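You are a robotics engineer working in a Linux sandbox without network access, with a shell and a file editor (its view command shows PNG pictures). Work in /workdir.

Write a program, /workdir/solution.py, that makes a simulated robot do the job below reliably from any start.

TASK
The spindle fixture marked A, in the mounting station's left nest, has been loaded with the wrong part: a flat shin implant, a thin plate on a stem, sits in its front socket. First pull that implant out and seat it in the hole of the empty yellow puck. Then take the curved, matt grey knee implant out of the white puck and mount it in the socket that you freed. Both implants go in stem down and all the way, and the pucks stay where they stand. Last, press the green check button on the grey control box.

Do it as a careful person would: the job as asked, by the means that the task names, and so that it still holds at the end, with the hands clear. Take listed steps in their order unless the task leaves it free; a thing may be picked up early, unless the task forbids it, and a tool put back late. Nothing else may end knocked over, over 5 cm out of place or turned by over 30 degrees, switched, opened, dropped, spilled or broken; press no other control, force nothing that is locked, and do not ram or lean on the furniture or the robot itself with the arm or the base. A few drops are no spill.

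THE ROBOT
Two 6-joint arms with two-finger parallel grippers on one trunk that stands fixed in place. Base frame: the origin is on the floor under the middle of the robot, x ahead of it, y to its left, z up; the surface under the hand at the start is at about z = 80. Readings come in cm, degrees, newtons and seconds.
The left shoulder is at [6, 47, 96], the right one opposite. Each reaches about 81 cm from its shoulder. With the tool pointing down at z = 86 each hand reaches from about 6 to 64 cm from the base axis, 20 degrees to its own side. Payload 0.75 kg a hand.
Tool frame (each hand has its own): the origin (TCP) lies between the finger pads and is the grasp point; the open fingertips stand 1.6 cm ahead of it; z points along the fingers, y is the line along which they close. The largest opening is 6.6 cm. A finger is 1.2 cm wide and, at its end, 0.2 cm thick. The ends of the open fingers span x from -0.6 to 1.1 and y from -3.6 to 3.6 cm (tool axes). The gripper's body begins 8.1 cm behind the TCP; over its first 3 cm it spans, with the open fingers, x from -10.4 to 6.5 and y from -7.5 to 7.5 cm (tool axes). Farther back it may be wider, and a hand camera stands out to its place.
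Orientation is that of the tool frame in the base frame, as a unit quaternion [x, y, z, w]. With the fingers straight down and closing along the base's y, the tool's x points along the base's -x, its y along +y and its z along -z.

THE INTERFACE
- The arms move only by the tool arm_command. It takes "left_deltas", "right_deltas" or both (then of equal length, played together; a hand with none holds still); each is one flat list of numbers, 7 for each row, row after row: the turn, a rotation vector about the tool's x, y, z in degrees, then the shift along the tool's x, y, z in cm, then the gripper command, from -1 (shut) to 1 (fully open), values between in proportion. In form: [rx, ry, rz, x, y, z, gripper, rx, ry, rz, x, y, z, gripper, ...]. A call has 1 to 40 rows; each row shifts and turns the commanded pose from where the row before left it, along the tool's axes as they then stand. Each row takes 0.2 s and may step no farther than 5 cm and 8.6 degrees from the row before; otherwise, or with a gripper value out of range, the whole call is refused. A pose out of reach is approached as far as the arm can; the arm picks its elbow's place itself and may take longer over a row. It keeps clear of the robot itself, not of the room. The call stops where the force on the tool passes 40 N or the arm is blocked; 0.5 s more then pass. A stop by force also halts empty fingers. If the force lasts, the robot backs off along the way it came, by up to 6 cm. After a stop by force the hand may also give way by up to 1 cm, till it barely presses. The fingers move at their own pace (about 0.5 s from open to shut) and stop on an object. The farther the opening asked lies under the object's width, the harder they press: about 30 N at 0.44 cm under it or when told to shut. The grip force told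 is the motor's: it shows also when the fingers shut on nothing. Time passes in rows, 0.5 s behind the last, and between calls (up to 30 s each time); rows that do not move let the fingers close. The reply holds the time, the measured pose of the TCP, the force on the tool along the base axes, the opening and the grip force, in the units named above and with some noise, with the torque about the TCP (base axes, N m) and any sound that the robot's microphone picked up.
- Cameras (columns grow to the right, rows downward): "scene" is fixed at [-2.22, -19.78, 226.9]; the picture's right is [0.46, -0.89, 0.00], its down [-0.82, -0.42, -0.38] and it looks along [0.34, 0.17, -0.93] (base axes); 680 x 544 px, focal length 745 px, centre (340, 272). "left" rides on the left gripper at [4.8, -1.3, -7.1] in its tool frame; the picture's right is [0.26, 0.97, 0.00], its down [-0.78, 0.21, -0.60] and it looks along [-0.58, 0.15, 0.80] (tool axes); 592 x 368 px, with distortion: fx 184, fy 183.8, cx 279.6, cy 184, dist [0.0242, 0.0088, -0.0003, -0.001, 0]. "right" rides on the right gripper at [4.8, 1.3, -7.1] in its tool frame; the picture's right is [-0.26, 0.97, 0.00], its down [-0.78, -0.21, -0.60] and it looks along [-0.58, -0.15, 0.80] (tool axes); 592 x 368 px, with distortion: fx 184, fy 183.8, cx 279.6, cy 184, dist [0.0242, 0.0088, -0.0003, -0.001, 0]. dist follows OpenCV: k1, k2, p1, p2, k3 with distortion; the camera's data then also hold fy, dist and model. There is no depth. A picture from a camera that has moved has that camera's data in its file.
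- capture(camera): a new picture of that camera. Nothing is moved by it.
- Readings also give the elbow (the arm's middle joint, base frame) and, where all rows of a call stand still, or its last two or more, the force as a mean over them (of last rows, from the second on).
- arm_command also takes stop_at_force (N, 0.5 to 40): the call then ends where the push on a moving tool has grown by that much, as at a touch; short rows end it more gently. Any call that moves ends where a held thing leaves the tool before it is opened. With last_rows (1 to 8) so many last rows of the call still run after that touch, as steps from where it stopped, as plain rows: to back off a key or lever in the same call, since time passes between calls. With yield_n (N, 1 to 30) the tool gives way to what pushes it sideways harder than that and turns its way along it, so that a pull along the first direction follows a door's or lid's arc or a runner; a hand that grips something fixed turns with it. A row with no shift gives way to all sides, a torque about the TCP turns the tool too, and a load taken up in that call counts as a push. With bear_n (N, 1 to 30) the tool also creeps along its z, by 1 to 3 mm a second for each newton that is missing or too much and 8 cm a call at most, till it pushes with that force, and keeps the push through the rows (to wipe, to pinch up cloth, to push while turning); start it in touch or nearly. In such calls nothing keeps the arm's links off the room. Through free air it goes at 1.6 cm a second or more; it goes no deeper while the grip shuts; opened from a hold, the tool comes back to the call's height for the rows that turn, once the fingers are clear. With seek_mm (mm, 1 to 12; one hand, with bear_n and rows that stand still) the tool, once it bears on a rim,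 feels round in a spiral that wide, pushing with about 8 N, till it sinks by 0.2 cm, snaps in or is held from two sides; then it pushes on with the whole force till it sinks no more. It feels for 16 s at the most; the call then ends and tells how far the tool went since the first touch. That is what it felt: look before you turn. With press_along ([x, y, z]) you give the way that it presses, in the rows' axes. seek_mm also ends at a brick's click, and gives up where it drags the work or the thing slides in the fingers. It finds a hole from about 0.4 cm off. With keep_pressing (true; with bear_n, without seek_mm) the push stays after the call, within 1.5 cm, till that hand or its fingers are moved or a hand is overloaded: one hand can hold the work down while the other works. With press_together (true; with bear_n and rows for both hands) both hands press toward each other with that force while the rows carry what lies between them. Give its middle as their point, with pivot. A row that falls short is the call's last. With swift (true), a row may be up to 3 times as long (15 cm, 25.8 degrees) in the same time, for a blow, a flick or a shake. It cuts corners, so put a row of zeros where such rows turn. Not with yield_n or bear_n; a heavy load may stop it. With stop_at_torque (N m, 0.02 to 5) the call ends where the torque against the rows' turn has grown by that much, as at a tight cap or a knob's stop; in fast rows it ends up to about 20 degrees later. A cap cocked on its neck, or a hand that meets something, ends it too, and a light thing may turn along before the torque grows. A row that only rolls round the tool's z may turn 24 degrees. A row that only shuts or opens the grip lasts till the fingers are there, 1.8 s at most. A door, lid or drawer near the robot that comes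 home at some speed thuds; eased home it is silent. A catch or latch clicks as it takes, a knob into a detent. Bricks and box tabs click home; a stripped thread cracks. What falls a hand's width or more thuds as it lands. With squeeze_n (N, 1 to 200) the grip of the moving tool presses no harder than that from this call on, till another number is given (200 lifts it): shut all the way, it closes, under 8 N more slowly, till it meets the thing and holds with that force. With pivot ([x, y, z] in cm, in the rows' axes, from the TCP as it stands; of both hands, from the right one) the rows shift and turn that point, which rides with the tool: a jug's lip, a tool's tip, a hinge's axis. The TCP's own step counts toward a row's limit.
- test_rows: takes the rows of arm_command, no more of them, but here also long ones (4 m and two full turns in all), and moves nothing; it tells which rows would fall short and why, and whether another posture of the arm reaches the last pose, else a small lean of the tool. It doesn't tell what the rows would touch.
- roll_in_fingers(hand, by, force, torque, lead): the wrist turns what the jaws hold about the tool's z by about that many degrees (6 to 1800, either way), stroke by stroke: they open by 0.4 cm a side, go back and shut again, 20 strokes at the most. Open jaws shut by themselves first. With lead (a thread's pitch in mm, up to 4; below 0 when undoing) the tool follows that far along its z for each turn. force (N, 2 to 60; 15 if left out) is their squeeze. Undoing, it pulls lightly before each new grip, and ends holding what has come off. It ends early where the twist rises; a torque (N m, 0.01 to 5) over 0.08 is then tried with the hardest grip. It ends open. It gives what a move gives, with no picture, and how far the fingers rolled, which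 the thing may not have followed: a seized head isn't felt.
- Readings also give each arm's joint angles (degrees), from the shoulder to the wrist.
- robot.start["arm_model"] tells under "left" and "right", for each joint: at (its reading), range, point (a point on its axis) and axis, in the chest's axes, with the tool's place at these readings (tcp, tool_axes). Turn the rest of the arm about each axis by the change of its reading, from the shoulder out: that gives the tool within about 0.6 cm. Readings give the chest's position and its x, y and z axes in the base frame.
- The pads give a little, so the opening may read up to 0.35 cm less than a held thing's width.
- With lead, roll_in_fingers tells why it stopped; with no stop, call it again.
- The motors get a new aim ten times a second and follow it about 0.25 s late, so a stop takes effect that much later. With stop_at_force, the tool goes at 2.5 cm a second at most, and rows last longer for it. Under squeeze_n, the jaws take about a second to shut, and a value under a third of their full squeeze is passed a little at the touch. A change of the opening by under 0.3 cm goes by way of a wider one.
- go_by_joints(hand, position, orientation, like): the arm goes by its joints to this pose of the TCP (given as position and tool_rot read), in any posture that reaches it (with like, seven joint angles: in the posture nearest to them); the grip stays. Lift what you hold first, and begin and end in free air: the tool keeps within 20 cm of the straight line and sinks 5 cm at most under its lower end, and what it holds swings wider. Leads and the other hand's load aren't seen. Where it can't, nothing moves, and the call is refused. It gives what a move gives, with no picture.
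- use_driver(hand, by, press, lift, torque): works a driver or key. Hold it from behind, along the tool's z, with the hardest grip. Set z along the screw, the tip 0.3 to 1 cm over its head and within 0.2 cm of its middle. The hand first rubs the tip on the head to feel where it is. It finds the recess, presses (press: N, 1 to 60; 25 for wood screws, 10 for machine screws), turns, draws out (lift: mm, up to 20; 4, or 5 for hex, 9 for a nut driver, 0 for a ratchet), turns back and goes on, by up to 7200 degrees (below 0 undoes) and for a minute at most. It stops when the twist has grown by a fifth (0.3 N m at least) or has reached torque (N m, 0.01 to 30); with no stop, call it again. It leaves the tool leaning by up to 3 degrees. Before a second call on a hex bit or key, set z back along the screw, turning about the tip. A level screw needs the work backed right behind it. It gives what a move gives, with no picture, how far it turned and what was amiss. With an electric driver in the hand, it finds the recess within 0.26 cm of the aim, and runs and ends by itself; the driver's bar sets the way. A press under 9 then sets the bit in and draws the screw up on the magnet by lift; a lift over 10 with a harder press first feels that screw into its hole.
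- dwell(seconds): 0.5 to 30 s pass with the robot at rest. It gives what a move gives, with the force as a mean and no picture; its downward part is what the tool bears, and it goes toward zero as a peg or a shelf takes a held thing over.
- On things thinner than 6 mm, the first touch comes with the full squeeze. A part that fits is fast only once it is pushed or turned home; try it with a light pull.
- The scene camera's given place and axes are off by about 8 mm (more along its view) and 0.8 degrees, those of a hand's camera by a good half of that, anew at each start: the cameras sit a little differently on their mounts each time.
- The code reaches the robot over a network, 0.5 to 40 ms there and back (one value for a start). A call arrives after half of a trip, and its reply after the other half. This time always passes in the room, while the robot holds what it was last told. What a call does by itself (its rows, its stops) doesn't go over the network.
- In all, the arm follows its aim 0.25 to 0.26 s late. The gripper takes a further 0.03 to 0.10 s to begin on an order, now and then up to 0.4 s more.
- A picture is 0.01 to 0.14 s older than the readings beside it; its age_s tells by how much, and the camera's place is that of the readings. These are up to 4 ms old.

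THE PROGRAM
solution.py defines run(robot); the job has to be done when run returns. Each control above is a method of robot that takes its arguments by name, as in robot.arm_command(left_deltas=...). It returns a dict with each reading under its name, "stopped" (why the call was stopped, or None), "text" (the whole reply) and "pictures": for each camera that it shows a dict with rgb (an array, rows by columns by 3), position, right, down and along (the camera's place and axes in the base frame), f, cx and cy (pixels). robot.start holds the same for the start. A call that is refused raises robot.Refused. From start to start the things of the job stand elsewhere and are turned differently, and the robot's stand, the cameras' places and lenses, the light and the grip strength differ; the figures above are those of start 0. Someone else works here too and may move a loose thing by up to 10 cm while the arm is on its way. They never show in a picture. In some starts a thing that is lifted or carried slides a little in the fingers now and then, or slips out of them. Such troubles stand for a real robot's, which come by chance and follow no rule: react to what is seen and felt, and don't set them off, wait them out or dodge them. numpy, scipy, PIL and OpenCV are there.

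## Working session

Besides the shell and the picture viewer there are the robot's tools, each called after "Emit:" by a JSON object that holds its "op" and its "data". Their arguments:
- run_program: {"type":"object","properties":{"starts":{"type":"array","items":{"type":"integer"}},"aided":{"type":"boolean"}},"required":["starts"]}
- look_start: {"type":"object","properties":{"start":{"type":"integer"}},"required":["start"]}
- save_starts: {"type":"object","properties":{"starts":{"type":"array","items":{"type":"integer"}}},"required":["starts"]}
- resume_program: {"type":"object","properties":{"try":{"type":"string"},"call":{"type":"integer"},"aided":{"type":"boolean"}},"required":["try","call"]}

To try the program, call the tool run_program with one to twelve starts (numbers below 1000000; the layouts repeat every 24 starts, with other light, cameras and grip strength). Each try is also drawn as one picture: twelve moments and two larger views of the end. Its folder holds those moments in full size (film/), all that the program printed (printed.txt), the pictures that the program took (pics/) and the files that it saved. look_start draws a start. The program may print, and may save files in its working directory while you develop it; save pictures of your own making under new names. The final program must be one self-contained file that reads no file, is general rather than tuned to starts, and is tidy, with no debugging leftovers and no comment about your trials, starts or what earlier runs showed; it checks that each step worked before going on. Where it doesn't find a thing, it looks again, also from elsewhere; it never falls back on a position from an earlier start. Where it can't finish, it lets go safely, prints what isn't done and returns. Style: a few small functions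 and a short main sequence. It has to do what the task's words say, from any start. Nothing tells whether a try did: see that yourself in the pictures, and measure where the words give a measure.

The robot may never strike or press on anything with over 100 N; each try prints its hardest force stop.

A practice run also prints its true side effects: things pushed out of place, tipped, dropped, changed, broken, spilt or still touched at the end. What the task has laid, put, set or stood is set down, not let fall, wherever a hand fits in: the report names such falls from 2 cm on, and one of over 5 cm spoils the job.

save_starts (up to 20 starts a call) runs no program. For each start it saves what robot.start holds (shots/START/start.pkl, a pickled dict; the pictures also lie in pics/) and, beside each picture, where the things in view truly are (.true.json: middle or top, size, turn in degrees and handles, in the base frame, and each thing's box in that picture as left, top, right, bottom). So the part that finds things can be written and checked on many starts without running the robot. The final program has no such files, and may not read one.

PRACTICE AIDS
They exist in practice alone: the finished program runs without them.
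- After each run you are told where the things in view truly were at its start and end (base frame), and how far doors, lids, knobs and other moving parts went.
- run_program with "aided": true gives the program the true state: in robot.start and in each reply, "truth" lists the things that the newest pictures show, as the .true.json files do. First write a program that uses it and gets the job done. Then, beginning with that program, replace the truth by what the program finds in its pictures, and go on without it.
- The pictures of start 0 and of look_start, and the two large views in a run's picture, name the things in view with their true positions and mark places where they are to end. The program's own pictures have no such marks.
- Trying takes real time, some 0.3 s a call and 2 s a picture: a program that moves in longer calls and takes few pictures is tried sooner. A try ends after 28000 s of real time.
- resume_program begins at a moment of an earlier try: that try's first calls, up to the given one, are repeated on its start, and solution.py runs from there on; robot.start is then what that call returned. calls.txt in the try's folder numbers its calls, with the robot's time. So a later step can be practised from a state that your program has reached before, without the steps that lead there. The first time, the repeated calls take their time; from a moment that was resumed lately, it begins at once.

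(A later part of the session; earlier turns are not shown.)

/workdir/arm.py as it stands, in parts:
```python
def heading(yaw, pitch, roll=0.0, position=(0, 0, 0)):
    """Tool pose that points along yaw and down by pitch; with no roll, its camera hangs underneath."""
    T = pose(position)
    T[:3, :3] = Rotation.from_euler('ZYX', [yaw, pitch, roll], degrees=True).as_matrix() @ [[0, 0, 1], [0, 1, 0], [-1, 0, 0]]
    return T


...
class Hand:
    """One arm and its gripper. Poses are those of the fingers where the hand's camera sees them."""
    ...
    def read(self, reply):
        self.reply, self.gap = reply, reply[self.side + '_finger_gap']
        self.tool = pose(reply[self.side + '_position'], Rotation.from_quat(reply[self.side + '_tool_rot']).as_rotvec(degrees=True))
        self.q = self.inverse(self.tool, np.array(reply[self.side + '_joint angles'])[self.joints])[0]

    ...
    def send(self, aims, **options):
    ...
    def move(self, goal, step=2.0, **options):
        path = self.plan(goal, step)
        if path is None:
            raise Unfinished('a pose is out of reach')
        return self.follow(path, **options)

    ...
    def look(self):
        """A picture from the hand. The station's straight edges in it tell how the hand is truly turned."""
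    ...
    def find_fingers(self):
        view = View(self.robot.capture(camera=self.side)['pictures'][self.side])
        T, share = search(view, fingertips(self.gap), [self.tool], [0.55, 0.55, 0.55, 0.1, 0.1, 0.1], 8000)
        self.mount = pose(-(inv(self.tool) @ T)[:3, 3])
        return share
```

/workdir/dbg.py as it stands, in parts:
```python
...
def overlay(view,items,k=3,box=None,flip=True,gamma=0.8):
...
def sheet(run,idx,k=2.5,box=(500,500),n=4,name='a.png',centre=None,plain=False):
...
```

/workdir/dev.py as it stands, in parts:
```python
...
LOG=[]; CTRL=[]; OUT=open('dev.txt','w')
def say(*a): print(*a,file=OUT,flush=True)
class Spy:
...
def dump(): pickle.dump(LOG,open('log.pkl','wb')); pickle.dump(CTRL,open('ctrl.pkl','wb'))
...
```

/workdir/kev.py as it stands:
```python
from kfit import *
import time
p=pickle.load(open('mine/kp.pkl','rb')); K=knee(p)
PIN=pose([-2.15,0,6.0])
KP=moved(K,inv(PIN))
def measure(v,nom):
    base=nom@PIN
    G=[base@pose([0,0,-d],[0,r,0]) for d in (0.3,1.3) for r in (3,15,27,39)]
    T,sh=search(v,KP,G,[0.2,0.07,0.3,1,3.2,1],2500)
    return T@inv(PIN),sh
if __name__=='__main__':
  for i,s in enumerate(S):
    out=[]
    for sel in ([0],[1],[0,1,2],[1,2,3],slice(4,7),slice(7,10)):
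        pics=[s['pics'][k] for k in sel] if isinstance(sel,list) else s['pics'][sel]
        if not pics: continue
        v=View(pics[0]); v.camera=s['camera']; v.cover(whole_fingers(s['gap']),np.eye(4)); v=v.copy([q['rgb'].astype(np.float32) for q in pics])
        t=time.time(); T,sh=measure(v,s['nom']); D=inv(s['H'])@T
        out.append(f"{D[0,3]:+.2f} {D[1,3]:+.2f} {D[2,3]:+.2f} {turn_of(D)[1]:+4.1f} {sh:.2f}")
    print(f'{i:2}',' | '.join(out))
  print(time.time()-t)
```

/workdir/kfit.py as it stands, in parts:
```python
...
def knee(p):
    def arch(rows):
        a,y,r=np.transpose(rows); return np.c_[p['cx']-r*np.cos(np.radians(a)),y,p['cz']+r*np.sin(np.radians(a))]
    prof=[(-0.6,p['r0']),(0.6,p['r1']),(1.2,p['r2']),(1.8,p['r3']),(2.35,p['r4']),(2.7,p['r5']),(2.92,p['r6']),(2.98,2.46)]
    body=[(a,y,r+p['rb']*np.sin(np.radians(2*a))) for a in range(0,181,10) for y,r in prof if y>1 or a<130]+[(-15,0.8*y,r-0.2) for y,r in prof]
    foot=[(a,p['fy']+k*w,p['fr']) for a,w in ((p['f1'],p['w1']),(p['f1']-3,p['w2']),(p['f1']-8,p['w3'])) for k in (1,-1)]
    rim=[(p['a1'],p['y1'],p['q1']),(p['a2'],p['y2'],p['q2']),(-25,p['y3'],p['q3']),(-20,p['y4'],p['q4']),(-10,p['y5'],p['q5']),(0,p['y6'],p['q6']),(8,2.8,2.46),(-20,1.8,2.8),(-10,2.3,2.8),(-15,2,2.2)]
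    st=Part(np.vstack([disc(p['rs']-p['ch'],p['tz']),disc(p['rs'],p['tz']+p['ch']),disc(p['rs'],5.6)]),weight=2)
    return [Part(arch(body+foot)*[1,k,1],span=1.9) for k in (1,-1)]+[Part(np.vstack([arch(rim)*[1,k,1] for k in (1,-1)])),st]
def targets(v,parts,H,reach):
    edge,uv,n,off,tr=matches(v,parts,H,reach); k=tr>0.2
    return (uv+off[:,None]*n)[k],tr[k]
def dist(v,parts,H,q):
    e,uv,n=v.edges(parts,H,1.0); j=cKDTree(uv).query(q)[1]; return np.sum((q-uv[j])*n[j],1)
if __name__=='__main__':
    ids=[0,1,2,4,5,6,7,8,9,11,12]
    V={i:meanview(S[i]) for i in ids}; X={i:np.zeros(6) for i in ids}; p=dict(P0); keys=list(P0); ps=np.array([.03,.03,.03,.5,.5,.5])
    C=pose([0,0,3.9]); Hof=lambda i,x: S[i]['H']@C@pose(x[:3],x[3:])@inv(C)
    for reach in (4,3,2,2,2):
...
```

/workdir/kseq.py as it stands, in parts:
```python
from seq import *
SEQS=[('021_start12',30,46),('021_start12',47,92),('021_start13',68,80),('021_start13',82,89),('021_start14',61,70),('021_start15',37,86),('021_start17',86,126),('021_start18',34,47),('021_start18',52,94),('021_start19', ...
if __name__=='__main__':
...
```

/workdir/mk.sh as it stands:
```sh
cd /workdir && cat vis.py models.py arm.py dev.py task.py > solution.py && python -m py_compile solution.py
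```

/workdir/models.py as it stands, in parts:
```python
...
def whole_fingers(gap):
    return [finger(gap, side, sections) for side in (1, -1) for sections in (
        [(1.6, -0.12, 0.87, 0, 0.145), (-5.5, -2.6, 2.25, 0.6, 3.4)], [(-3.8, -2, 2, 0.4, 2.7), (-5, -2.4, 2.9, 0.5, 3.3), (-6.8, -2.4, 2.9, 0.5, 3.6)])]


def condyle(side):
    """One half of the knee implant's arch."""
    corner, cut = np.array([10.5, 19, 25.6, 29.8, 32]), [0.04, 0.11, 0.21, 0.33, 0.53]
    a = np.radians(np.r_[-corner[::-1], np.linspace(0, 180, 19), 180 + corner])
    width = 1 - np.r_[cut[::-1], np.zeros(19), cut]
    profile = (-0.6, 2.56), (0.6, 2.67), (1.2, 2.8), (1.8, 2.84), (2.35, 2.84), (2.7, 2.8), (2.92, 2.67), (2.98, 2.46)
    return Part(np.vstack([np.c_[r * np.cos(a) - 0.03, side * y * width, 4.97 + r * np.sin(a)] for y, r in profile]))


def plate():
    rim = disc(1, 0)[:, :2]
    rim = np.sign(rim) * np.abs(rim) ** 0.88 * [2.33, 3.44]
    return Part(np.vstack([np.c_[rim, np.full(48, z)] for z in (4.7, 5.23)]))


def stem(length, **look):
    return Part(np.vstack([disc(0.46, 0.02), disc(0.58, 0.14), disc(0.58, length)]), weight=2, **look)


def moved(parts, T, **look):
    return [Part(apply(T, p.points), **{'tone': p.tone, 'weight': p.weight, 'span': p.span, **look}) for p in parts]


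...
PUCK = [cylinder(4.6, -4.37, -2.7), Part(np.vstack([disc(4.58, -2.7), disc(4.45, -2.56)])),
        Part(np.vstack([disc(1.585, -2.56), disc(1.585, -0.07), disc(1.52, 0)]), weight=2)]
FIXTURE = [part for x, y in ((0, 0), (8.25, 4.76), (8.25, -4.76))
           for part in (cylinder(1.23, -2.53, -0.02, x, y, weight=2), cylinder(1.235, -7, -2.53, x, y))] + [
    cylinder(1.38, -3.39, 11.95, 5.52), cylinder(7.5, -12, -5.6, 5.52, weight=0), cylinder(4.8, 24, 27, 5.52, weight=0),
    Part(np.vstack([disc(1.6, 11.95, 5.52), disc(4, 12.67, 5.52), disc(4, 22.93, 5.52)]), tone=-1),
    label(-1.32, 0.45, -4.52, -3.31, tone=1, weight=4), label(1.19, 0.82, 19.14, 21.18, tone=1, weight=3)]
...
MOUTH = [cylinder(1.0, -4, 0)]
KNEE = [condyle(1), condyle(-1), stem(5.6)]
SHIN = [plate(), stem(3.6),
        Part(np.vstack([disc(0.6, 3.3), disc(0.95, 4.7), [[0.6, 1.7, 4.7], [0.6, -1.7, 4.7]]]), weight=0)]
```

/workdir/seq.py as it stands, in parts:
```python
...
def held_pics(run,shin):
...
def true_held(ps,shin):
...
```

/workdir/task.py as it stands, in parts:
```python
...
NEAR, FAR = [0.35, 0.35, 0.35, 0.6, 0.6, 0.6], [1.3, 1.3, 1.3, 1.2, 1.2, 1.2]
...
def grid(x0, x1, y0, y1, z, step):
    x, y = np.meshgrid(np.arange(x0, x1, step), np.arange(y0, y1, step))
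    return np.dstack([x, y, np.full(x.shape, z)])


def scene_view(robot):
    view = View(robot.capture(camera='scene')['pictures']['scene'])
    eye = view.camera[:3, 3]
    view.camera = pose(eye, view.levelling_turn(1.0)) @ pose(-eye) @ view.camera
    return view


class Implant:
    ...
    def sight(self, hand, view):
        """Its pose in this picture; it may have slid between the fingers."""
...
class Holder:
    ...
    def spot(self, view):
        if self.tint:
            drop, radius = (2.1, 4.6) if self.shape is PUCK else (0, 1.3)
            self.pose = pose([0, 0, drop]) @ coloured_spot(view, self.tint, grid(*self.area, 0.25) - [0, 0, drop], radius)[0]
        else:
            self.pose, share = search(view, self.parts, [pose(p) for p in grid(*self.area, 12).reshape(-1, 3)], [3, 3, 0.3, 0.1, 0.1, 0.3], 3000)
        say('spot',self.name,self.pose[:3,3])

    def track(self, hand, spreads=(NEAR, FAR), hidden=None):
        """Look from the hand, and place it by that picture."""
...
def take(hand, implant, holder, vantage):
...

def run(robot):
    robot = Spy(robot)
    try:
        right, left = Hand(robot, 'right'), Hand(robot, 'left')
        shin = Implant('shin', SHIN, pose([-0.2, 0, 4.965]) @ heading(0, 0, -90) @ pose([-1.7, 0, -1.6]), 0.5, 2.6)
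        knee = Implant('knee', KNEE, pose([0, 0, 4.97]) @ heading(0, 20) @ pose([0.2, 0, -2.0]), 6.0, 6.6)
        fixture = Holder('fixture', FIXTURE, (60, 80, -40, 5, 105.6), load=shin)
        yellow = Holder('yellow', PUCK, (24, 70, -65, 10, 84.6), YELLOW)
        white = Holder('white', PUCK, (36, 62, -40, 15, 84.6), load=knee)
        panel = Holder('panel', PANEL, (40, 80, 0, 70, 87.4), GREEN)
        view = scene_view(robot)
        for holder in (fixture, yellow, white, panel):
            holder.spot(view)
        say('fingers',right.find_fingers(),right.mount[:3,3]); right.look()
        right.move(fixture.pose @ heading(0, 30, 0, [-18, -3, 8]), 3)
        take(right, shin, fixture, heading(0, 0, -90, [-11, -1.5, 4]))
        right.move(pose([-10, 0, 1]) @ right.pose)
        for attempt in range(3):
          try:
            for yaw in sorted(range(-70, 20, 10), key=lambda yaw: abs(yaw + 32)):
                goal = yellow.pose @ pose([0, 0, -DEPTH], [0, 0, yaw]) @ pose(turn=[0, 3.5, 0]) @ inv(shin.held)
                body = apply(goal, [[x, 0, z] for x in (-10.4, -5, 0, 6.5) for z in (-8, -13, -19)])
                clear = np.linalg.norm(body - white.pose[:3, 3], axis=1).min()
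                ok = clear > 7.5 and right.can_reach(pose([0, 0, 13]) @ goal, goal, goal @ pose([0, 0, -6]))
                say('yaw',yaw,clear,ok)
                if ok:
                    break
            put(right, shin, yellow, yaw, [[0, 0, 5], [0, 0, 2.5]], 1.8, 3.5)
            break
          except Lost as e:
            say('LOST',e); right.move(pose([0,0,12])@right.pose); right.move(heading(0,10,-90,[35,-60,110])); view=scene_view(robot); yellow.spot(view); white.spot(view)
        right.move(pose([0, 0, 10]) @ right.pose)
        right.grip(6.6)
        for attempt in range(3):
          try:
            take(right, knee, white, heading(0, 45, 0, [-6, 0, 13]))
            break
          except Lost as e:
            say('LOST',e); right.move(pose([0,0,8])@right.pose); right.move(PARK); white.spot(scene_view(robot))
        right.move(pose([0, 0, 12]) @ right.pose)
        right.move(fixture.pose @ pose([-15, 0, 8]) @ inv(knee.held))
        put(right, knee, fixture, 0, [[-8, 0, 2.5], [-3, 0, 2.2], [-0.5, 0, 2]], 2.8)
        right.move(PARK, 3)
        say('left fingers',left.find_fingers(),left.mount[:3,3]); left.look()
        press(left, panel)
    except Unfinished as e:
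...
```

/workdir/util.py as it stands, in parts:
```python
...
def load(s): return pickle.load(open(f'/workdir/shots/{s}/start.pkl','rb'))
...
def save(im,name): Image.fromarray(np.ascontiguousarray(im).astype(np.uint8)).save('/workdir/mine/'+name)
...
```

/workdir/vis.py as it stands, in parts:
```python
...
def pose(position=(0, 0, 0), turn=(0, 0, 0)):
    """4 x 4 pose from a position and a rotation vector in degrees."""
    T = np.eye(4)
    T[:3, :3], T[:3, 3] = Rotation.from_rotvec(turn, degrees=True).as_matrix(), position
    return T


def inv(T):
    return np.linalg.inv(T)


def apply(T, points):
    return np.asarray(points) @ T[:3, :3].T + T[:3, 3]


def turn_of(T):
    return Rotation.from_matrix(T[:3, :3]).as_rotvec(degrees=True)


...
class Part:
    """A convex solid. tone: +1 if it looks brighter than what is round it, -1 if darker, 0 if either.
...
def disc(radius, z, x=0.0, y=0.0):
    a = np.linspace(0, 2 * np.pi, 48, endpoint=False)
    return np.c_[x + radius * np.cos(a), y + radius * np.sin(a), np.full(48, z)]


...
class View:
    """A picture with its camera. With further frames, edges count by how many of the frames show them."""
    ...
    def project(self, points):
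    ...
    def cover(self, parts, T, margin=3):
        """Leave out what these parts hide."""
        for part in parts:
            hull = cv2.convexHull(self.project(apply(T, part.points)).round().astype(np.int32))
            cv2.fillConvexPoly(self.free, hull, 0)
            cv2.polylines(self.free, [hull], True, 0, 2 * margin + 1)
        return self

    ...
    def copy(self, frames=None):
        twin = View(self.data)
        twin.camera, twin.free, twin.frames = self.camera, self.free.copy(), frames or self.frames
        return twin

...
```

View /workdir/mine/a.png

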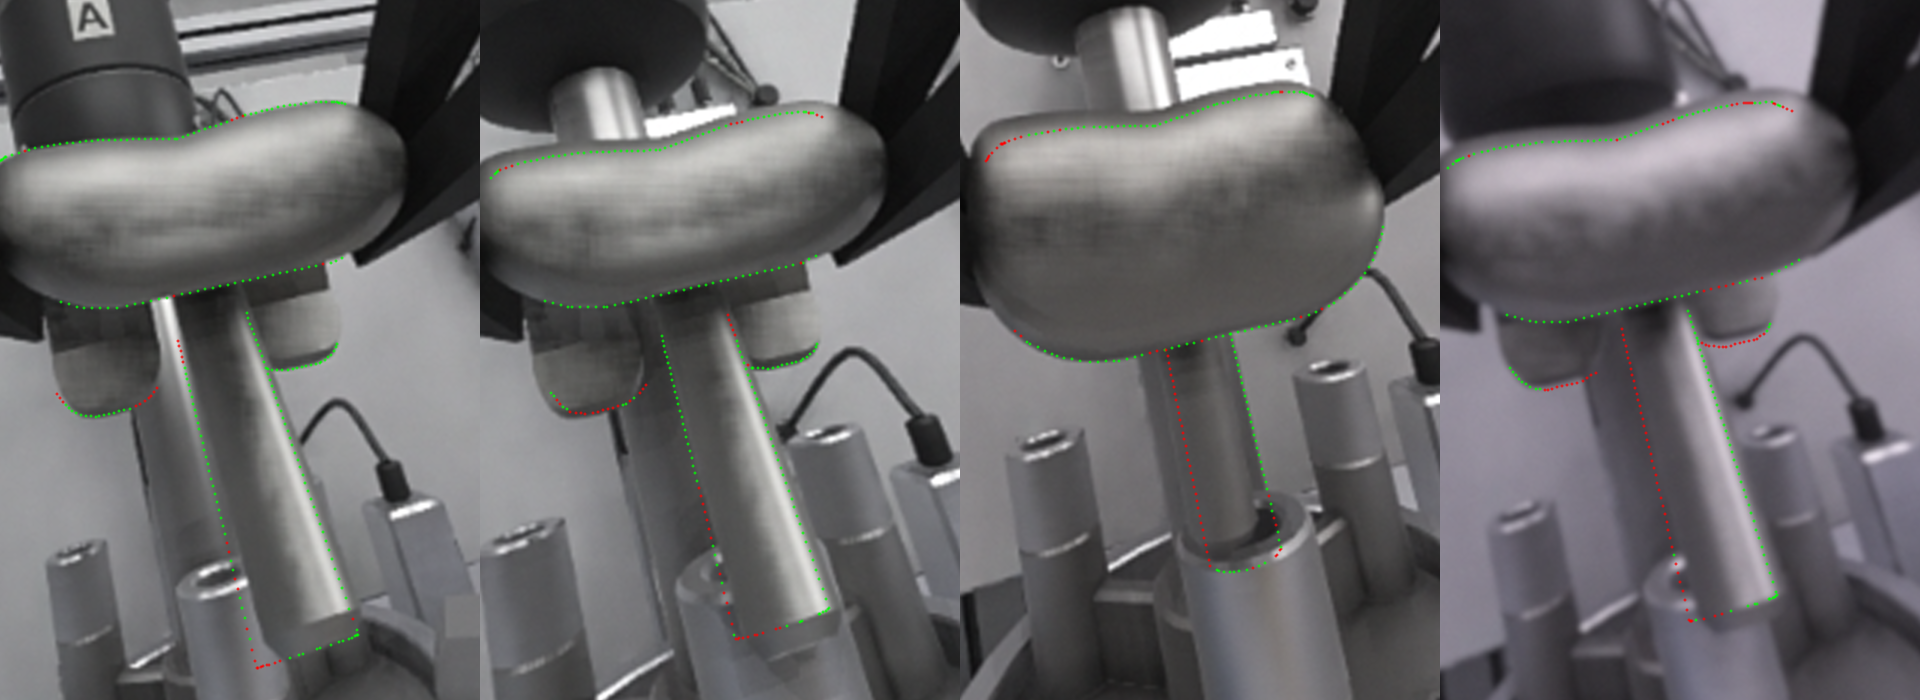

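```bash
cd /workdir && cat > kev2.py <<'E'
from kev import *
import kev
def build(tone,h=0.2,r=0.48,st=None):
    K=moved(knee(p)[:3],np.eye(4),tone=tone)+[Part(np.vstack([disc(r,0),disc(0.6,h),disc(0.6,5.6)]),weight=2,tone=tone if st is None else st),Part(np.vstack([disc(0.6,h),disc(0.3,0.5)]),tone=1,weight=2)]
    kev.KP=moved(K,inv(PIN)); return K
if __name__=='__main__':
 for tone,st in ((0,0),(-1,0)):
  K=build(tone,st=st); print(tone,st)
  for i,s in enumerate(S):
    out=[]
    for sel in ([0],[1],[0,1,2],[1,2,3],slice(4,7),slice(7,10)):
        pics=[s['pics'][k] for k in sel] if isinstance(sel,list) else s['pics'][sel]
        if not pics: continue
        v=View(pics[0]); v.camera=s['camera']; v.cover(whole_fingers(s['gap']),np.eye(4)); v=v.copy([q['rgb'].astype(np.float32) for q in pics])
        T,sh=measure(v,s['nom']); D=inv(s['H'])@T
        out.append(f"{D[0,3]:+.2f} {D[1,3]:+.2f} {turn_of(D)[1]:+4.1f} {sh*100:.0f}")
    print(f'{i:2}','|'.join(out))
E
python kev2.py
```

```text
0 0
 0 +0.24 -0.06 -1.4 77|+0.27 -0.04 -1.6 70|+0.25 -0.04 -1.5 84|+0.24 -0.03 -1.4 83|+0.22 -0.03 -1.1 81|+0.08 -0.04 +0.4 80
 1 +0.10 -0.01 -0.7 79|+0.11 -0.04 -0.7 74|+0.10 -0.00 -0.7 86|+0.11 -0.01 -0.7 82|+0.13 +0.00 -0.9 84|+0.18 -0.02 -1.4 82
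 2 +0.20 +0.07 -1.1 67|+0.21 +0.09 -1.2 66|+0.19 +0.08 -1.0 70|+0.20 +0.07 -1.2 72|+0.11 +0.08 -0.5 66|+0.11 +0.06 -0.4 74
 3 +0.29 +0.18 +1.2 58|+1.39 -0.03 -12.8 60|+0.19 +0.19 -0.6 60|+1.41 -0.03 -13.0 59|+0.25 +0.17 +2.3 56|-0.35 +0.16 +4.0 58
 4 +0.31 +0.20 +0.5 73|+0.33 +0.19 +0.6 71|+0.31 +0.20 +0.7 68|+0.28 +0.07 +0.9 72|+1.05 +0.04 -6.9 69|+1.07 +0.02 -7.1 66
 5 +0.23 -0.02 -1.7 88|+0.24 +0.00 -1.6 79|+0.24 -0.00 -1.6 89|+0.24 -0.00 -1.7 88|+0.23 -0.01 -1.5 87|+0.16 -0.01 -1.0 89
 6 +0.23 -0.03 -1.4 85|+0.23 -0.05 -1.6 82|+0.22 -0.03 -1.3 88|+0.23 -0.04 -1.4 88|+0.22 -0.02 -1.3 89|+0.15 -0.03 -0.8 86
 7 +0.22 -0.03 -1.5 73|+0.24 -0.03 -1.6 64|+0.21 -0.03 -1.5 78|+0.22 -0.03 -1.5 74|+0.14 -0.04 -1.0 78|+0.14 -0.03 -0.7 79
 8 +0.25 -0.00 -1.8 80|+0.26 +0.01 -1.7 74|+0.26 -0.00 -1.9 84|+0.26 +0.01 -1.8 81|+0.21 -0.00 -1.3 85|+0.12 -0.00 -0.4 78
 9 +0.18 +0.03 -1.2 85|+0.20 +0.02 -1.2 75|+0.18 +0.04 -1.1 87|+0.19 +0.04 -1.1 86|+0.20 +0.05 -1.2 86|+0.20 +0.06 -1.2 88
10 +0.13 -0.02 -1.3 80|+0.31 -0.04 -0.6 79|+0.15 -0.03 -1.4 87|+0.16 -0.02 -1.4 91|+0.16 -0.01 -1.2 83|+0.15 -0.00 -1.2 84
11 +0.44 -0.07 +1.6 63|+0.16 +0.00 -1.1 74|+0.16 +0.00 -1.2 75|+0.44 -0.07 +0.7 66|+0.18 -0.02 -1.2 73|+0.16 +0.01 -1.1 80
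12 +0.19 -0.05 -1.2 85|+0.20 -0.06 -1.2 75|+0.19 -0.05 -1.2 87|+0.19 -0.05 -1.2 85|+0.17 -0.05 -1.0 83|+0.16 -0.04 -0.8 68
13 +0.42 +0.06 -4.0 84|+0.43 +0.05 -3.8 83|+0.42 +0.07 -3.8 89|+0.42 +0.06 -3.9 86|+0.20 +0.08 -2.0 78|+0.11 +0.05 -0.7 82
-1 0
 0 +0.10 -0.04 -2.8 59|+0.27 -0.05 -1.8 56|+0.25 -0.05 -1.7 69|+0.24 -0.04 -1.7 66|+0.22 -0.03 -1.1 72|+0.08 -0.03 +0.4 73
 1 -0.01 +0.00 -1.7 64|+0.11 -0.03 -0.6 61|+0.08 -0.01 -0.9 67|+0.10 -0.00 -0.6 68|+0.13 +0.00 -0.9 76|+0.17 -0.01 -1.2 75
 2 +0.07 +0.09 +0.4 58|-0.05 +0.12 +1.9 57|+0.18 +0.09 -0.7 61|+0.03 +0.11 +0.8 64|+0.03 +0.12 +0.6 58|+0.08 +0.08 -0.0 68
 3 +0.04 +0.22 +0.9 52|+1.43 -0.05 -11.8 46|+0.14 +0.20 +0.1 51|+0.07 +0.21 +0.6 53|+0.14 +0.20 -0.0 55|-0.65 +0.22 +7.3 52
 4 +0.09 +0.26 +0.5 59|+1.15 +0.00 -3.3 54|+1.06 +0.02 -3.6 57|+1.14 +0.01 -3.2 60|+1.07 +0.02 -3.8 61|+1.09 +0.01 -3.8 59
 5 +0.23 -0.01 -1.8 79|+0.23 +0.00 -1.8 67|+0.22 -0.00 -1.7 76|+0.20 +0.00 -1.8 74|+0.22 -0.01 -1.5 80|+0.16 -0.00 -1.0 86
 6 +0.15 -0.01 -2.0 64|+0.23 -0.04 -1.5 66|+0.24 -0.04 -1.3 75|+0.23 -0.03 -1.2 77|+0.21 -0.02 -1.2 82|+0.16 -0.02 -0.7 77
 7 +0.08 -0.01 -2.7 61|-1.50 +0.30 +14.4 53|+0.20 -0.03 -1.6 63|+0.18 -0.01 -1.6 60|+0.16 -0.04 -1.1 63|+0.11 -0.01 -1.1 65
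 8 +0.06 +0.02 -3.6 63|+0.26 +0.00 -1.9 62|+0.24 +0.00 -1.9 68|+0.23 +0.02 -2.0 63|+0.21 -0.00 -1.6 69|+0.12 -0.00 -0.4 71
 9 -0.04 +0.07 -2.9 70|+0.04 +0.06 -0.3 50|+0.17 +0.05 -1.2 70|+0.17 +0.05 -1.3 72|+0.20 +0.05 -1.3 77|+0.19 +0.07 -1.1 81
10 +0.12 -0.02 -1.4 68|+0.14 -0.02 -1.4 73|+0.17 -0.03 -1.3 72|+0.17 -0.03 -1.2 76|+0.14 -0.01 -1.2 78|+0.15 -0.00 -1.2 81
11 +0.17 -0.00 -1.2 71|+0.16 +0.00 -1.1 71|+0.16 -0.00 -1.2 74|+0.17 -0.01 -1.2 76|+0.18 -0.02 -1.2 70|+0.16 +0.01 -1.1 76
12 +0.11 -0.04 -2.0 68|+0.20 -0.06 -1.4 63|+0.19 -0.05 -1.3 72|+0.19 -0.05 -1.3 70|+0.17 -0.05 -1.1 75|-0.16 -0.06 +1.2 61
13 +0.43 +0.06 -3.9 82|+0.43 +0.07 -3.8 81|+0.42 +0.06 -3.9 84|+0.43 +0.06 -3.9 84|+0.21 +0.08 -2.0 75|+0.11 +0.06 -0.7 76
```

```bash
cd /workdir && cp task.py task_v21.py && python - <<'E'
s=open('models.py').read()
a=s.index("def condyle(side):"); b=s.index("def plate():")
s=s[:a]+'''def arch(rows):
    """Points of the knee implant from their angle over its front (degrees), y and radius."""
    angle, y, radius = np.transpose(rows)
    return np.c_[-0.02 - radius * np.cos(np.radians(angle)), y, 4.9 + radius * np.sin(np.radians(angle))]


def knee_body():
    profile = (-0.6, 2.54), (0.6, 2.67), (1.2, 2.82), (1.8, 2.86), (2.35, 2.86), (2.7, 2.81), (2.92, 2.66), (2.98, 2.46)
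    half = arch([(a, y, r) for a in range(0, 181, 10) for y, r in profile if y > 1 or a < 130]
                + [(-15, 0.8 * y, r - 0.2) for y, r in profile]
                + [(a, 1.9 + y, 2.51) for a, w in ((188, 0.88), (193, 0.68), (196, 0.35)) for y in (-w, w)])
    front = arch([(-31.3, 1.36, 2.7), (-29.1, 1.82, 2.7), (-25, 2.18, 2.69), (-20, 2.49, 2.65), (-10, 2.82, 2.58),
                  (0, 2.97, 2.54), (8, 2.8, 2.46), (-20, 1.8, 2.8), (-10, 2.3, 2.8), (-15, 2, 2.2)])
    return [Part(half, span=1.9), Part(half * [1, -1, 1], span=1.9), Part(np.vstack([front, front * [1, -1, 1]]))]


'''+s[b:]
a=s.index("def stem(length"); b=s.index("def moved(")
s=s[:a]+'''def stem(length):
    """A stem, and the line where its dark chamfer begins."""
    return [Part(np.vstack([disc(0.48, 0), disc(0.6, 0.2), disc(0.6, length)]), weight=2),
            Part(np.vstack([disc(0.6, 0.2), disc(0.3, 0.5)]), tone=1, weight=2)]


'''+s[b:]
s=s.replace("KNEE = [condyle(1), condyle(-1), stem(5.6)]","KNEE = knee_body() + stem(5.5)").replace("SHIN = [plate(), stem(3.6),","SHIN = [plate(), *stem(3.6),")
open('models.py','w').write(s)
t=open('task.py').read()
t=t[:t.index("def run(robot):")]+'''
def run(robot):
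    robot = Spy(robot)
    try:
        right = Hand(robot, 'right')
        shin = Implant('shin', SHIN, pose([-0.2, 0, 4.965]) @ heading(0, 0, -90) @ pose([-1.7, 0, -1.6]), 0.5, 2.6)
        knee = Implant('knee', KNEE, pose([0, 0, 4.9]) @ heading(0, 20) @ pose([0.2, 0, -2.0]), 6.0, 6.6)
        fixture = Holder('fixture', FIXTURE, (60, 80, -40, 5, 105.6), load=shin)
        white = Holder('white', PUCK, (36, 62, -40, 15, 84.6), load=knee)
        view = scene_view(robot)
        for holder in (fixture, white):
            holder.spot(view)
        say('fingers',right.find_fingers(),right.mount[:3,3]); right.look()
        right.move(fixture.pose @ heading(0, 30, 0, [-22, -3, 8]), 3)
        fixture.track(right,(FAR,))
        take(right, knee, white, heading(0, 45, 0, [-6, 0, 13]))
        right.move(pose([0, 0, 14]) @ right.pose)
        def tilt():
            right.look(); return [t for t in LOG[-1]['truth'] if t['name']=='matt knee implant'][0]['tilt']
        for target in (0,10,24):
            right.move(fixture.pose @ heading(0,20,0,[-16,0,6]))
            for n in (9,7,6,5,4,3.5,3,2.5,2,1.5,1):
                tl=tilt(); say('tilt',tl,n,right.gap,right.reply['right_grip_force'])
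                if tl>=target: break
                right.send([right.aim]*2,squeeze_n=n); right.send([right.aim]*3,squeeze_n=200)
            for tag,T in enumerate([heading(0,20,0,[-14,11,5]),heading(10,20,0,[-12,9,4]),heading(0,20,0,[-8,10,6]),heading(0,10,0,[-10,8,2]),heading(0,20,0,[-12,-12,6]),heading(0,20,0,[-10,-3,10]),heading(0,20,0,[-10,2,7]),heading(0,12,0,[-9,0,7])]):
                right.move(fixture.pose @ T); 
                try: fixture.track(right,(NEAR,FAR) if tag!=5 else (FAR,),knee)
                except Lost: pass
                LOG[-1]['tag']=(target,tag); knee.sight(right,relog(LOG[-1]))
        right.move(fixture.pose @ heading(0,20,0,[-16,0,6]))
    except Unfinished as e:
        print('UNFINISHED',e); say('UNFINISHED',e)
    finally:
        dump()
def relog(l):
    v=View(l['pic']); v.camera=l['camera']; v.cover(whole_fingers(l['gap']),l['hand']); return v
'''
open('task.py','w').write(t)
E
sh mk.sh
```

```text
(no output)
```

Emit:
{"op": "run_program", "data": {"starts": [12,18], "aided": true}}

```text
start 12: the program ran to its end; ended at 114 s after 83 calls; force stops 0; side effects: casting is still touched; picture: runs/022_start12/film.png
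truly, at the start (base frame, cm): flat shin implant middle [69.3, -24.0, 105.6], turned -90.0 degrees; yellow puck socket top [42.0, -43.6, 82.0], turned 172.0 degrees; matt knee implant middle [44.0, -16.0, 85.9], turned -90.0 degrees; fixture A socket 1 top [69.5, -24.0, 103.0], turned -90.0 degrees; check button middle [61.7, 30.0, 86.8], slid to -0.0 (shut 0.0, open 0.5); emergency stop button middle [62.7, 47.8, 88.7], slid to 0.0 (shut 0.0, open 0.9); nest selector switch middle [62.0, 41.5, 87.1], turned to -40.0 degrees (shut -40.0, open 40.0); turn button middle [61.7, 35.5, 86.8], slid to -0.0 (shut 0.0, open 0.5)
truly, at the end (base frame, cm): flat shin implant middle [69.3, -24.0, 105.6], turned -90.0 degrees; yellow puck socket top [42.0, -43.6, 82.0], turned 172.0 degrees; matt knee implant middle [52.8, -24.3, 109.8], turned -91.0 degrees; fixture A socket 1 top [69.5, -24.0, 103.0], turned -90.0 degrees; check button middle [61.7, 30.0, 86.8], slid to -0.0 (shut 0.0, open 0.5); spindle fixture middle [75.0, -24.0, 119.0], turned -90.0 degrees; left turning nest middle [75.0, -24.0, 95.9], turned to -0.0 degrees (shut 0.0, open 360.0); catch tray middle [60.5, -25.0, 80.7], turned -90.0 degrees; carrier puck middle [44.0, -16.0, 82.3], turned -90.0 degrees; carrier puck middle [42.0, -43.6, 82.3], turned 172.0 degrees; right turning nest middle [75.0, -56.0, 95.9], turned to 0.0 degrees (shut 0.0, open 360.0); emergency stop button middle [62.7, 47.8, 88.7], slid to 0.0 (shut 0.0, open 0.9); nest selector switch middle [62.0, 41.5, 87.1], turned to -40.0 degrees (shut -40.0, open 40.0); turn button middle [61.7, 35.5, 86.8], slid to -0.0 (shut 0.0, open 0.5)
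truly, parts that move: check button slides from 0 (shut) to 5 (open) mm: -0 at the start, -0 to -0 on the way, -0 at the end; emergency stop button slides from 0 (shut) to 9 (open) mm: 0 at the start, 0 to 0 on the way, 0 at the end; nest selector switch turns from -40 (shut) to 40 (open) degrees: -40 at the start, -40 to -40 on the way, -40 at the end; turn button slides from 0 (shut) to 5 (open) mm: -0 at the start, -0 to -0 on the way, -0 at the end; left turning nest turns from 0 (shut) to 360 (open) degrees: -0 at the start, -0 to -0 on the way, -0 at the end; right turning nest turns from 0 (shut) to 360 (open) degrees: 0 at the start, 0 to 0 on the way, 0 at the end; middle table drawer slides from 0 (shut) to 380 (open) mm: 0 at the start, 0 to 0 on the way, 0 at the end; left table drawer slides from 0 (shut) to 380 (open) mm: 0 at the start, 0 to 0 on the way, 0 at the end

start 18: the program ran to its end; ended at 116 s after 83 calls; force stops 2, the hardest at 40 N; side effects: casting is still touched; picture: runs/022_start18/film.png
truly, at the start (base frame, cm): flat shin implant middle [69.4, -14.0, 105.6], turned -90.0 degrees; yellow puck socket top [37.0, -26.7, 82.0], turned 56.0 degrees; matt knee implant middle [44.0, -6.0, 85.9], turned -90.0 degrees; fixture A socket 1 top [69.5, -14.0, 103.0], turned -90.0 degrees; check button middle [61.7, 40.0, 86.8], slid to -0.0 (shut 0.0, open 0.5); carrier puck middle [37.0, -26.7, 82.3], turned 56.0 degrees; turn button middle [61.7, 45.5, 86.8], slid to -0.0 (shut 0.0, open 0.5); nest selector switch middle [62.0, 51.5, 87.1], turned to -40.0 degrees (shut -40.0, open 40.0); emergency stop button middle [62.7, 57.8, 88.7], slid to 0.0 (shut 0.0, open 0.9)
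truly, at the end (base frame, cm): flat shin implant middle [69.4, -14.0, 105.6], turned -90.0 degrees; yellow puck socket top [37.0, -26.7, 82.0], turned 56.0 degrees; matt knee implant middle [52.9, -14.4, 109.8], turned -92.0 degrees; fixture A socket 1 top [69.5, -14.0, 103.0], turned -90.0 degrees; check button middle [61.7, 40.0, 86.8], slid to -0.0 (shut 0.0, open 0.5); spindle fixture middle [75.0, -14.0, 119.0], turned -90.0 degrees; left turning nest middle [75.0, -14.0, 95.9], turned to -0.0 degrees (shut 0.0, open 360.0); catch tray middle [60.5, -15.0, 80.7], turned -90.0 degrees; carrier puck middle [43.9, -6.1, 82.3], turned -90.0 degrees; carrier puck middle [37.0, -26.7, 82.3], turned 56.0 degrees; right turning nest middle [75.0, -46.0, 95.9], turned to 0.0 degrees (shut 0.0, open 360.0); turn button middle [61.7, 45.5, 86.8], slid to -0.0 (shut 0.0, open 0.5); nest selector switch middle [62.0, 51.5, 87.1], turned to -40.0 degrees (shut -40.0, open 40.0); emergency stop button middle [62.7, 57.8, 88.7], slid to 0.0 (shut 0.0, open 0.9)
truly, parts that move: check button slides from 0 (shut) to 5 (open) mm: -0 at the start, -0 to -0 on the way, -0 at the end; turn button slides from 0 (shut) to 5 (open) mm: -0 at the start, -0 to -0 on the way, -0 at the end; nest selector switch turns from -40 (shut) to 40 (open) degrees: -40 at the start, -40 to -40 on the way, -40 at the end; emergency stop button slides from 0 (shut) to 9 (open) mm: 0 at the start, 0 to 0 on the way, 0 at the end; left turning nest turns from 0 (shut) to 360 (open) degrees: -0 at the start, -0 to -0 on the way, -0 at the end; right turning nest turns from 0 (shut) to 360 (open) degrees: 0 at the start, 0 to 0 on the way, 0 at the end; middle table drawer slides from 0 (shut) to 380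 (open) mm: 0 at the start, 0 to 0 on the way, 0 at the end; left table drawer slides from 0 (shut) to 380 (open) mm: 0 at the start, 0 to 0 on the way, 0 at the end
```

```bash
cd /workdir && grep -h "tilt\|!!" runs/022_start12/dev.txt | cut -c1-100 | tr '\n' ';'; echo; grep -h "tilt\|!!" runs/022_start18/dev.txt | cut -c1-330| tr '\n' ';'; python -c "
from dbg import *
L=pickle.load(open('runs/022_start12/log.pkl','rb'))
idx=[i for i,l in enumerate(L) if 'tag' in l]; print(idx)
sheet('022_start12',idx[-8:],k=1.5,box=(400,400),n=4,centre=[0.5,0,0.5],plain=True)"
```

```text
tilt 1 9 5.63 25.1;tilt 1 9 5.63 25.1;tilt 59 7 5.66 24.2;tilt 58 9 5.62 24.4;
tilt 1 9 5.63 32.4;   !! 34 arm_command ['stopped in row 6 (right hand): the force on the tool passed its limit at 40 N (the readings are from after the stop); the commanded pose is now the measured one'];tilt 0 9 5.63 32.4;tilt 57 7 5.65 31.0;   !! 55 arm_command ['stopped in row 5 (right hand): the force on the tool passed its limit at 40 N (the readings are from after the stop); the commanded pose is now the measured one'];tilt 57 9 5.65 31.0;[14, 15, 16, 17, 18, 19, 20, 21, 24, 25, 26, 27, 28, 29, 30, 31, 33, 34, 35, 36, 37, 38, 39, 40]
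```

View /workdir/mine/a.png

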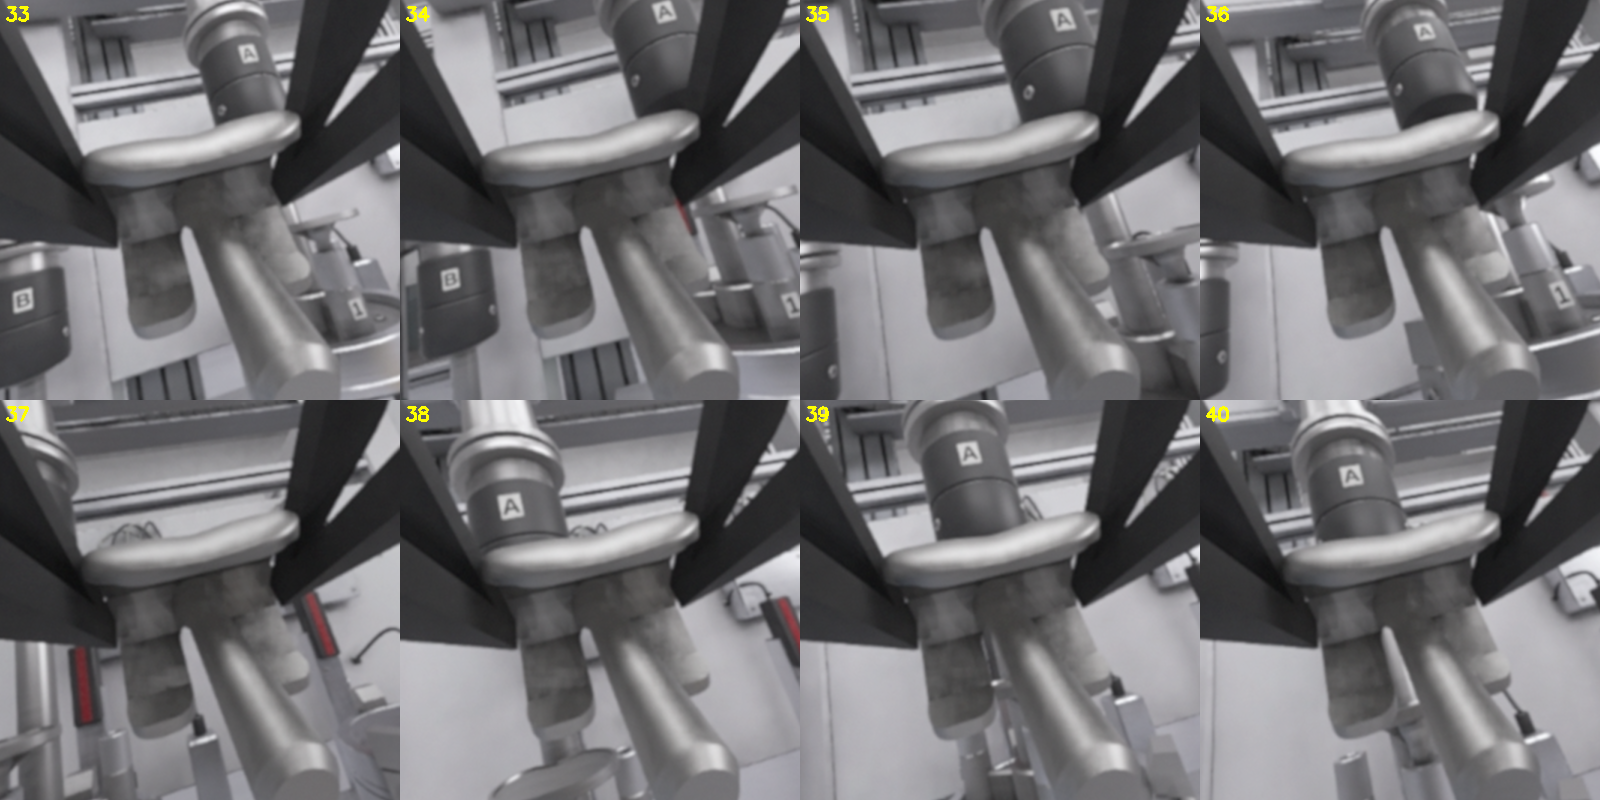

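```bash
cd /workdir && cp task.py task_exp2.py && cp task_v21.py task.py && python - <<'E'
from seq import *
for run in [f'021_start{k}' for k in range(12,20)]+['019_start7','019_start10','020_start8']:
    ps=held_pics(run,True); out=[]; last=None
    for p in ps:
        if p['t'] is None or p['off'] is None: continue
        c=apply(inv(p['hand']),np.array(p['t']['centre'])-p['off']); yaw=p['t']['yaw']+90-np.degrees(np.arctan2(p['hand'][1,2],p['hand'][0,2]))
        x=np.r_[c,yaw/10]
        if last is None or np.abs(x-last).max()>0.25: out.append(f"{p['i']}:{c.round(1)} y{yaw:.0f}"); last=x
    print(run,ps[0]['i'],ps[-1]['i'],re.sub(' +',' ',' '.join(out)) if (re:=__import__('re')) else '')
E
```

```text
021_start12 8 19 8:[1.8 2.4 1.6] y0
021_start13 8 54 8:[1.7 2.5 1.7] y1 13:[1.7 2.6 2. ] y1 16:[1.7 2.5 2.3] y4 29:[1.6 2.5 2.5] y7 31:[1.5 2.6 2.7] y10
021_start14 8 49 8:[1.6 2.3 1.7] y-0
021_start15 8 26 8:[1.8 2.5 1.7] y-0 12:[1.7 2.2 2. ] y3
021_start16 8 19 8:[1.7 2.4 1.7] y0
021_start17 8 75 8:[1.8 2.3 1.7] y0 49:[1.9 2.2 1.4] y-0
021_start18 8 23 8:[1.8 2.5 1.5] y0 14:[1.5 2.5 1.8] y-1 18:[1.8 2.3 1.5] y0
021_start19 8 19 8:[1.8 2.3 1.6] y0
019_start7 8 19 8:[1.7 2.5 1.6] y-0
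019_start10 11 22 11:[1.6 2.4 1.6] y-0 15:[1.7 2.4 2. ] y1
020_start8 8 20 8:[1.7 2.5 1.6] y-0 14:[1.4 2.6 1.7] y-1 16:[1.7 2.4 1.5] y0
```

```bash
cd /workdir && cat > sseq.py <<'E'
from seq import *
SEQS=[('021_start12',12,19),('021_start13',16,26),('021_start13',31,52),('021_start14',12,47),('021_start15',12,25),('021_start16',12,19),('021_start17',12,73),('021_start18',12,22),('021_start19',12,19),('019_start7',12,19),('019_start10',15,22),('020_start8',12,20)]
if __name__=='__main__':
    out=[]
    Rz=lambda a:pose(turn=[0,0,a])
    nom=inv(pose([-0.2,0,4.965])@pose(turn=[0,90,0])@pose(turn=[0,0,-90])@pose([-1.7,0,-1.6]))
    for run,a,b in SEQS:
        ps=[p for p in held_pics(run,True) if a<=p['i']<=b]
        for p in ps:
            if p['t'] is not None and p['t']['tilt']>20: p['off']=None
        H,rms=true_held(ps,True); D=inv(nom)@H
        print(run,a,b,len(ps),'rms',round(rms,2),'tip shift',D[:3,3],'turn',turn_of(D).round(1),'gap',ps[-1]['gap'],'est',(inv(H)@ps[2]['est'])[:3,3])
        ps=ps[:5]+ps[5::max(1,len(ps)//6)]
        out.append(dict(run=run,H=H,nom=nom,gap=ps[0]['gap'],pics=[p['view'].data for p in ps],camera=ps[0]['view'].camera,idx=[p['i'] for p in ps]))
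    pickle.dump(out,open('mine/sseq.pkl','wb'))
    ims=[]
    for i,j in ((3,0),(3,2),(6,0),(6,3),(2,2),(4,3)):
        s=out[i]; v=View(s['pics'][j]); v.camera=s['camera']; v.cover(whole_fingers(s['gap']),np.eye(4))
        im=overlay(v,[(SHIN,s['H'])],3.2,None,flip=False,gamma=1); c=v.project(apply(s['H'],[0,0,2.8]))*3.2
        ims.append(np.rot90(cv2.getRectSubPix(im,(520,560),(float(round(c[0])),float(round(c[1])))),1).copy())
    save(grid(ims,3),'a.png')
E
python sseq.py
```

```text
021_start12 12 19 8 rms 0.75 tip shift [-0.03 -0.06  0.02] turn [0.2 0.2 0.3] gap 0.52 est [0.05 0.06 0.  ]
021_start13 16 26 11 rms 0.64 tip shift [ 0.63  0.04 -0.11] turn [ 0.6 -0.2  4.3] gap 0.53 est [-0.3  -0.08 -0.01]
021_start13 31 52 22 rms 1.01 tip shift [ 1.01  0.16 -0.13] turn [ 1.  -0.3 10.2] gap 0.52 est [-0.2  -0.01 -0.01]
021_start14 12 47 36 rms 1.1 tip shift [-0.15  0.09  0.05] turn [-0.5  0.3 -0.5] gap 0.51 est [0.11 0.13 0.01]
021_start15 12 25 14 rms 0.76 tip shift [ 0.3  -0.01  0.07] turn [0.4 0.3 3.4] gap 0.53 est [ 0.08  0.04 -0.08]
021_start16 12 19 8 rms 0.94 tip shift [-0.07 -0.07  0.04] turn [-0.8  0.2 -0.1] gap 0.51 est [ 0.04  0.05 -0.02]
021_start17 12 73 62 rms 0.99 tip shift [-0.18 -0.2   0.13] turn [-0.6  0.3 -0.4] gap 0.56 est [ 0.22  0.2  -0.06]
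021_start18 12 22 11 rms 1.14 tip shift [-0.17 -0.09 -0.02] turn [-1.1  0.6 -0.2] gap 0.51 est [-0.01  0.08  0.06]
021_start19 12 19 8 rms 0.54 tip shift [-0.1  -0.01  0.09] turn [ 0.7 -0.1  0.2] gap 0.53 est [ 0.19  0.04 -0.08]
019_start7 12 19 8 rms 0.74 tip shift [-0.05 -0.12 -0.05] turn [-1.3  0.5 -0.6] gap 0.51 est [-0.    0.12  0.03]
019_start10 15 22 8 rms 0.61 tip shift [ 0.32 -0.06  0.05] turn [-0.5 -0.3  2.1] gap 0.54 est [-0.01  0.06 -0.03]
020_start8 12 20 9 rms 1.49 tip shift [-0.15 -0.01 -0.06] turn [ 0.1  0.2 -0.5] gap 0.53 est [-0.01  0.06  0.02]
```

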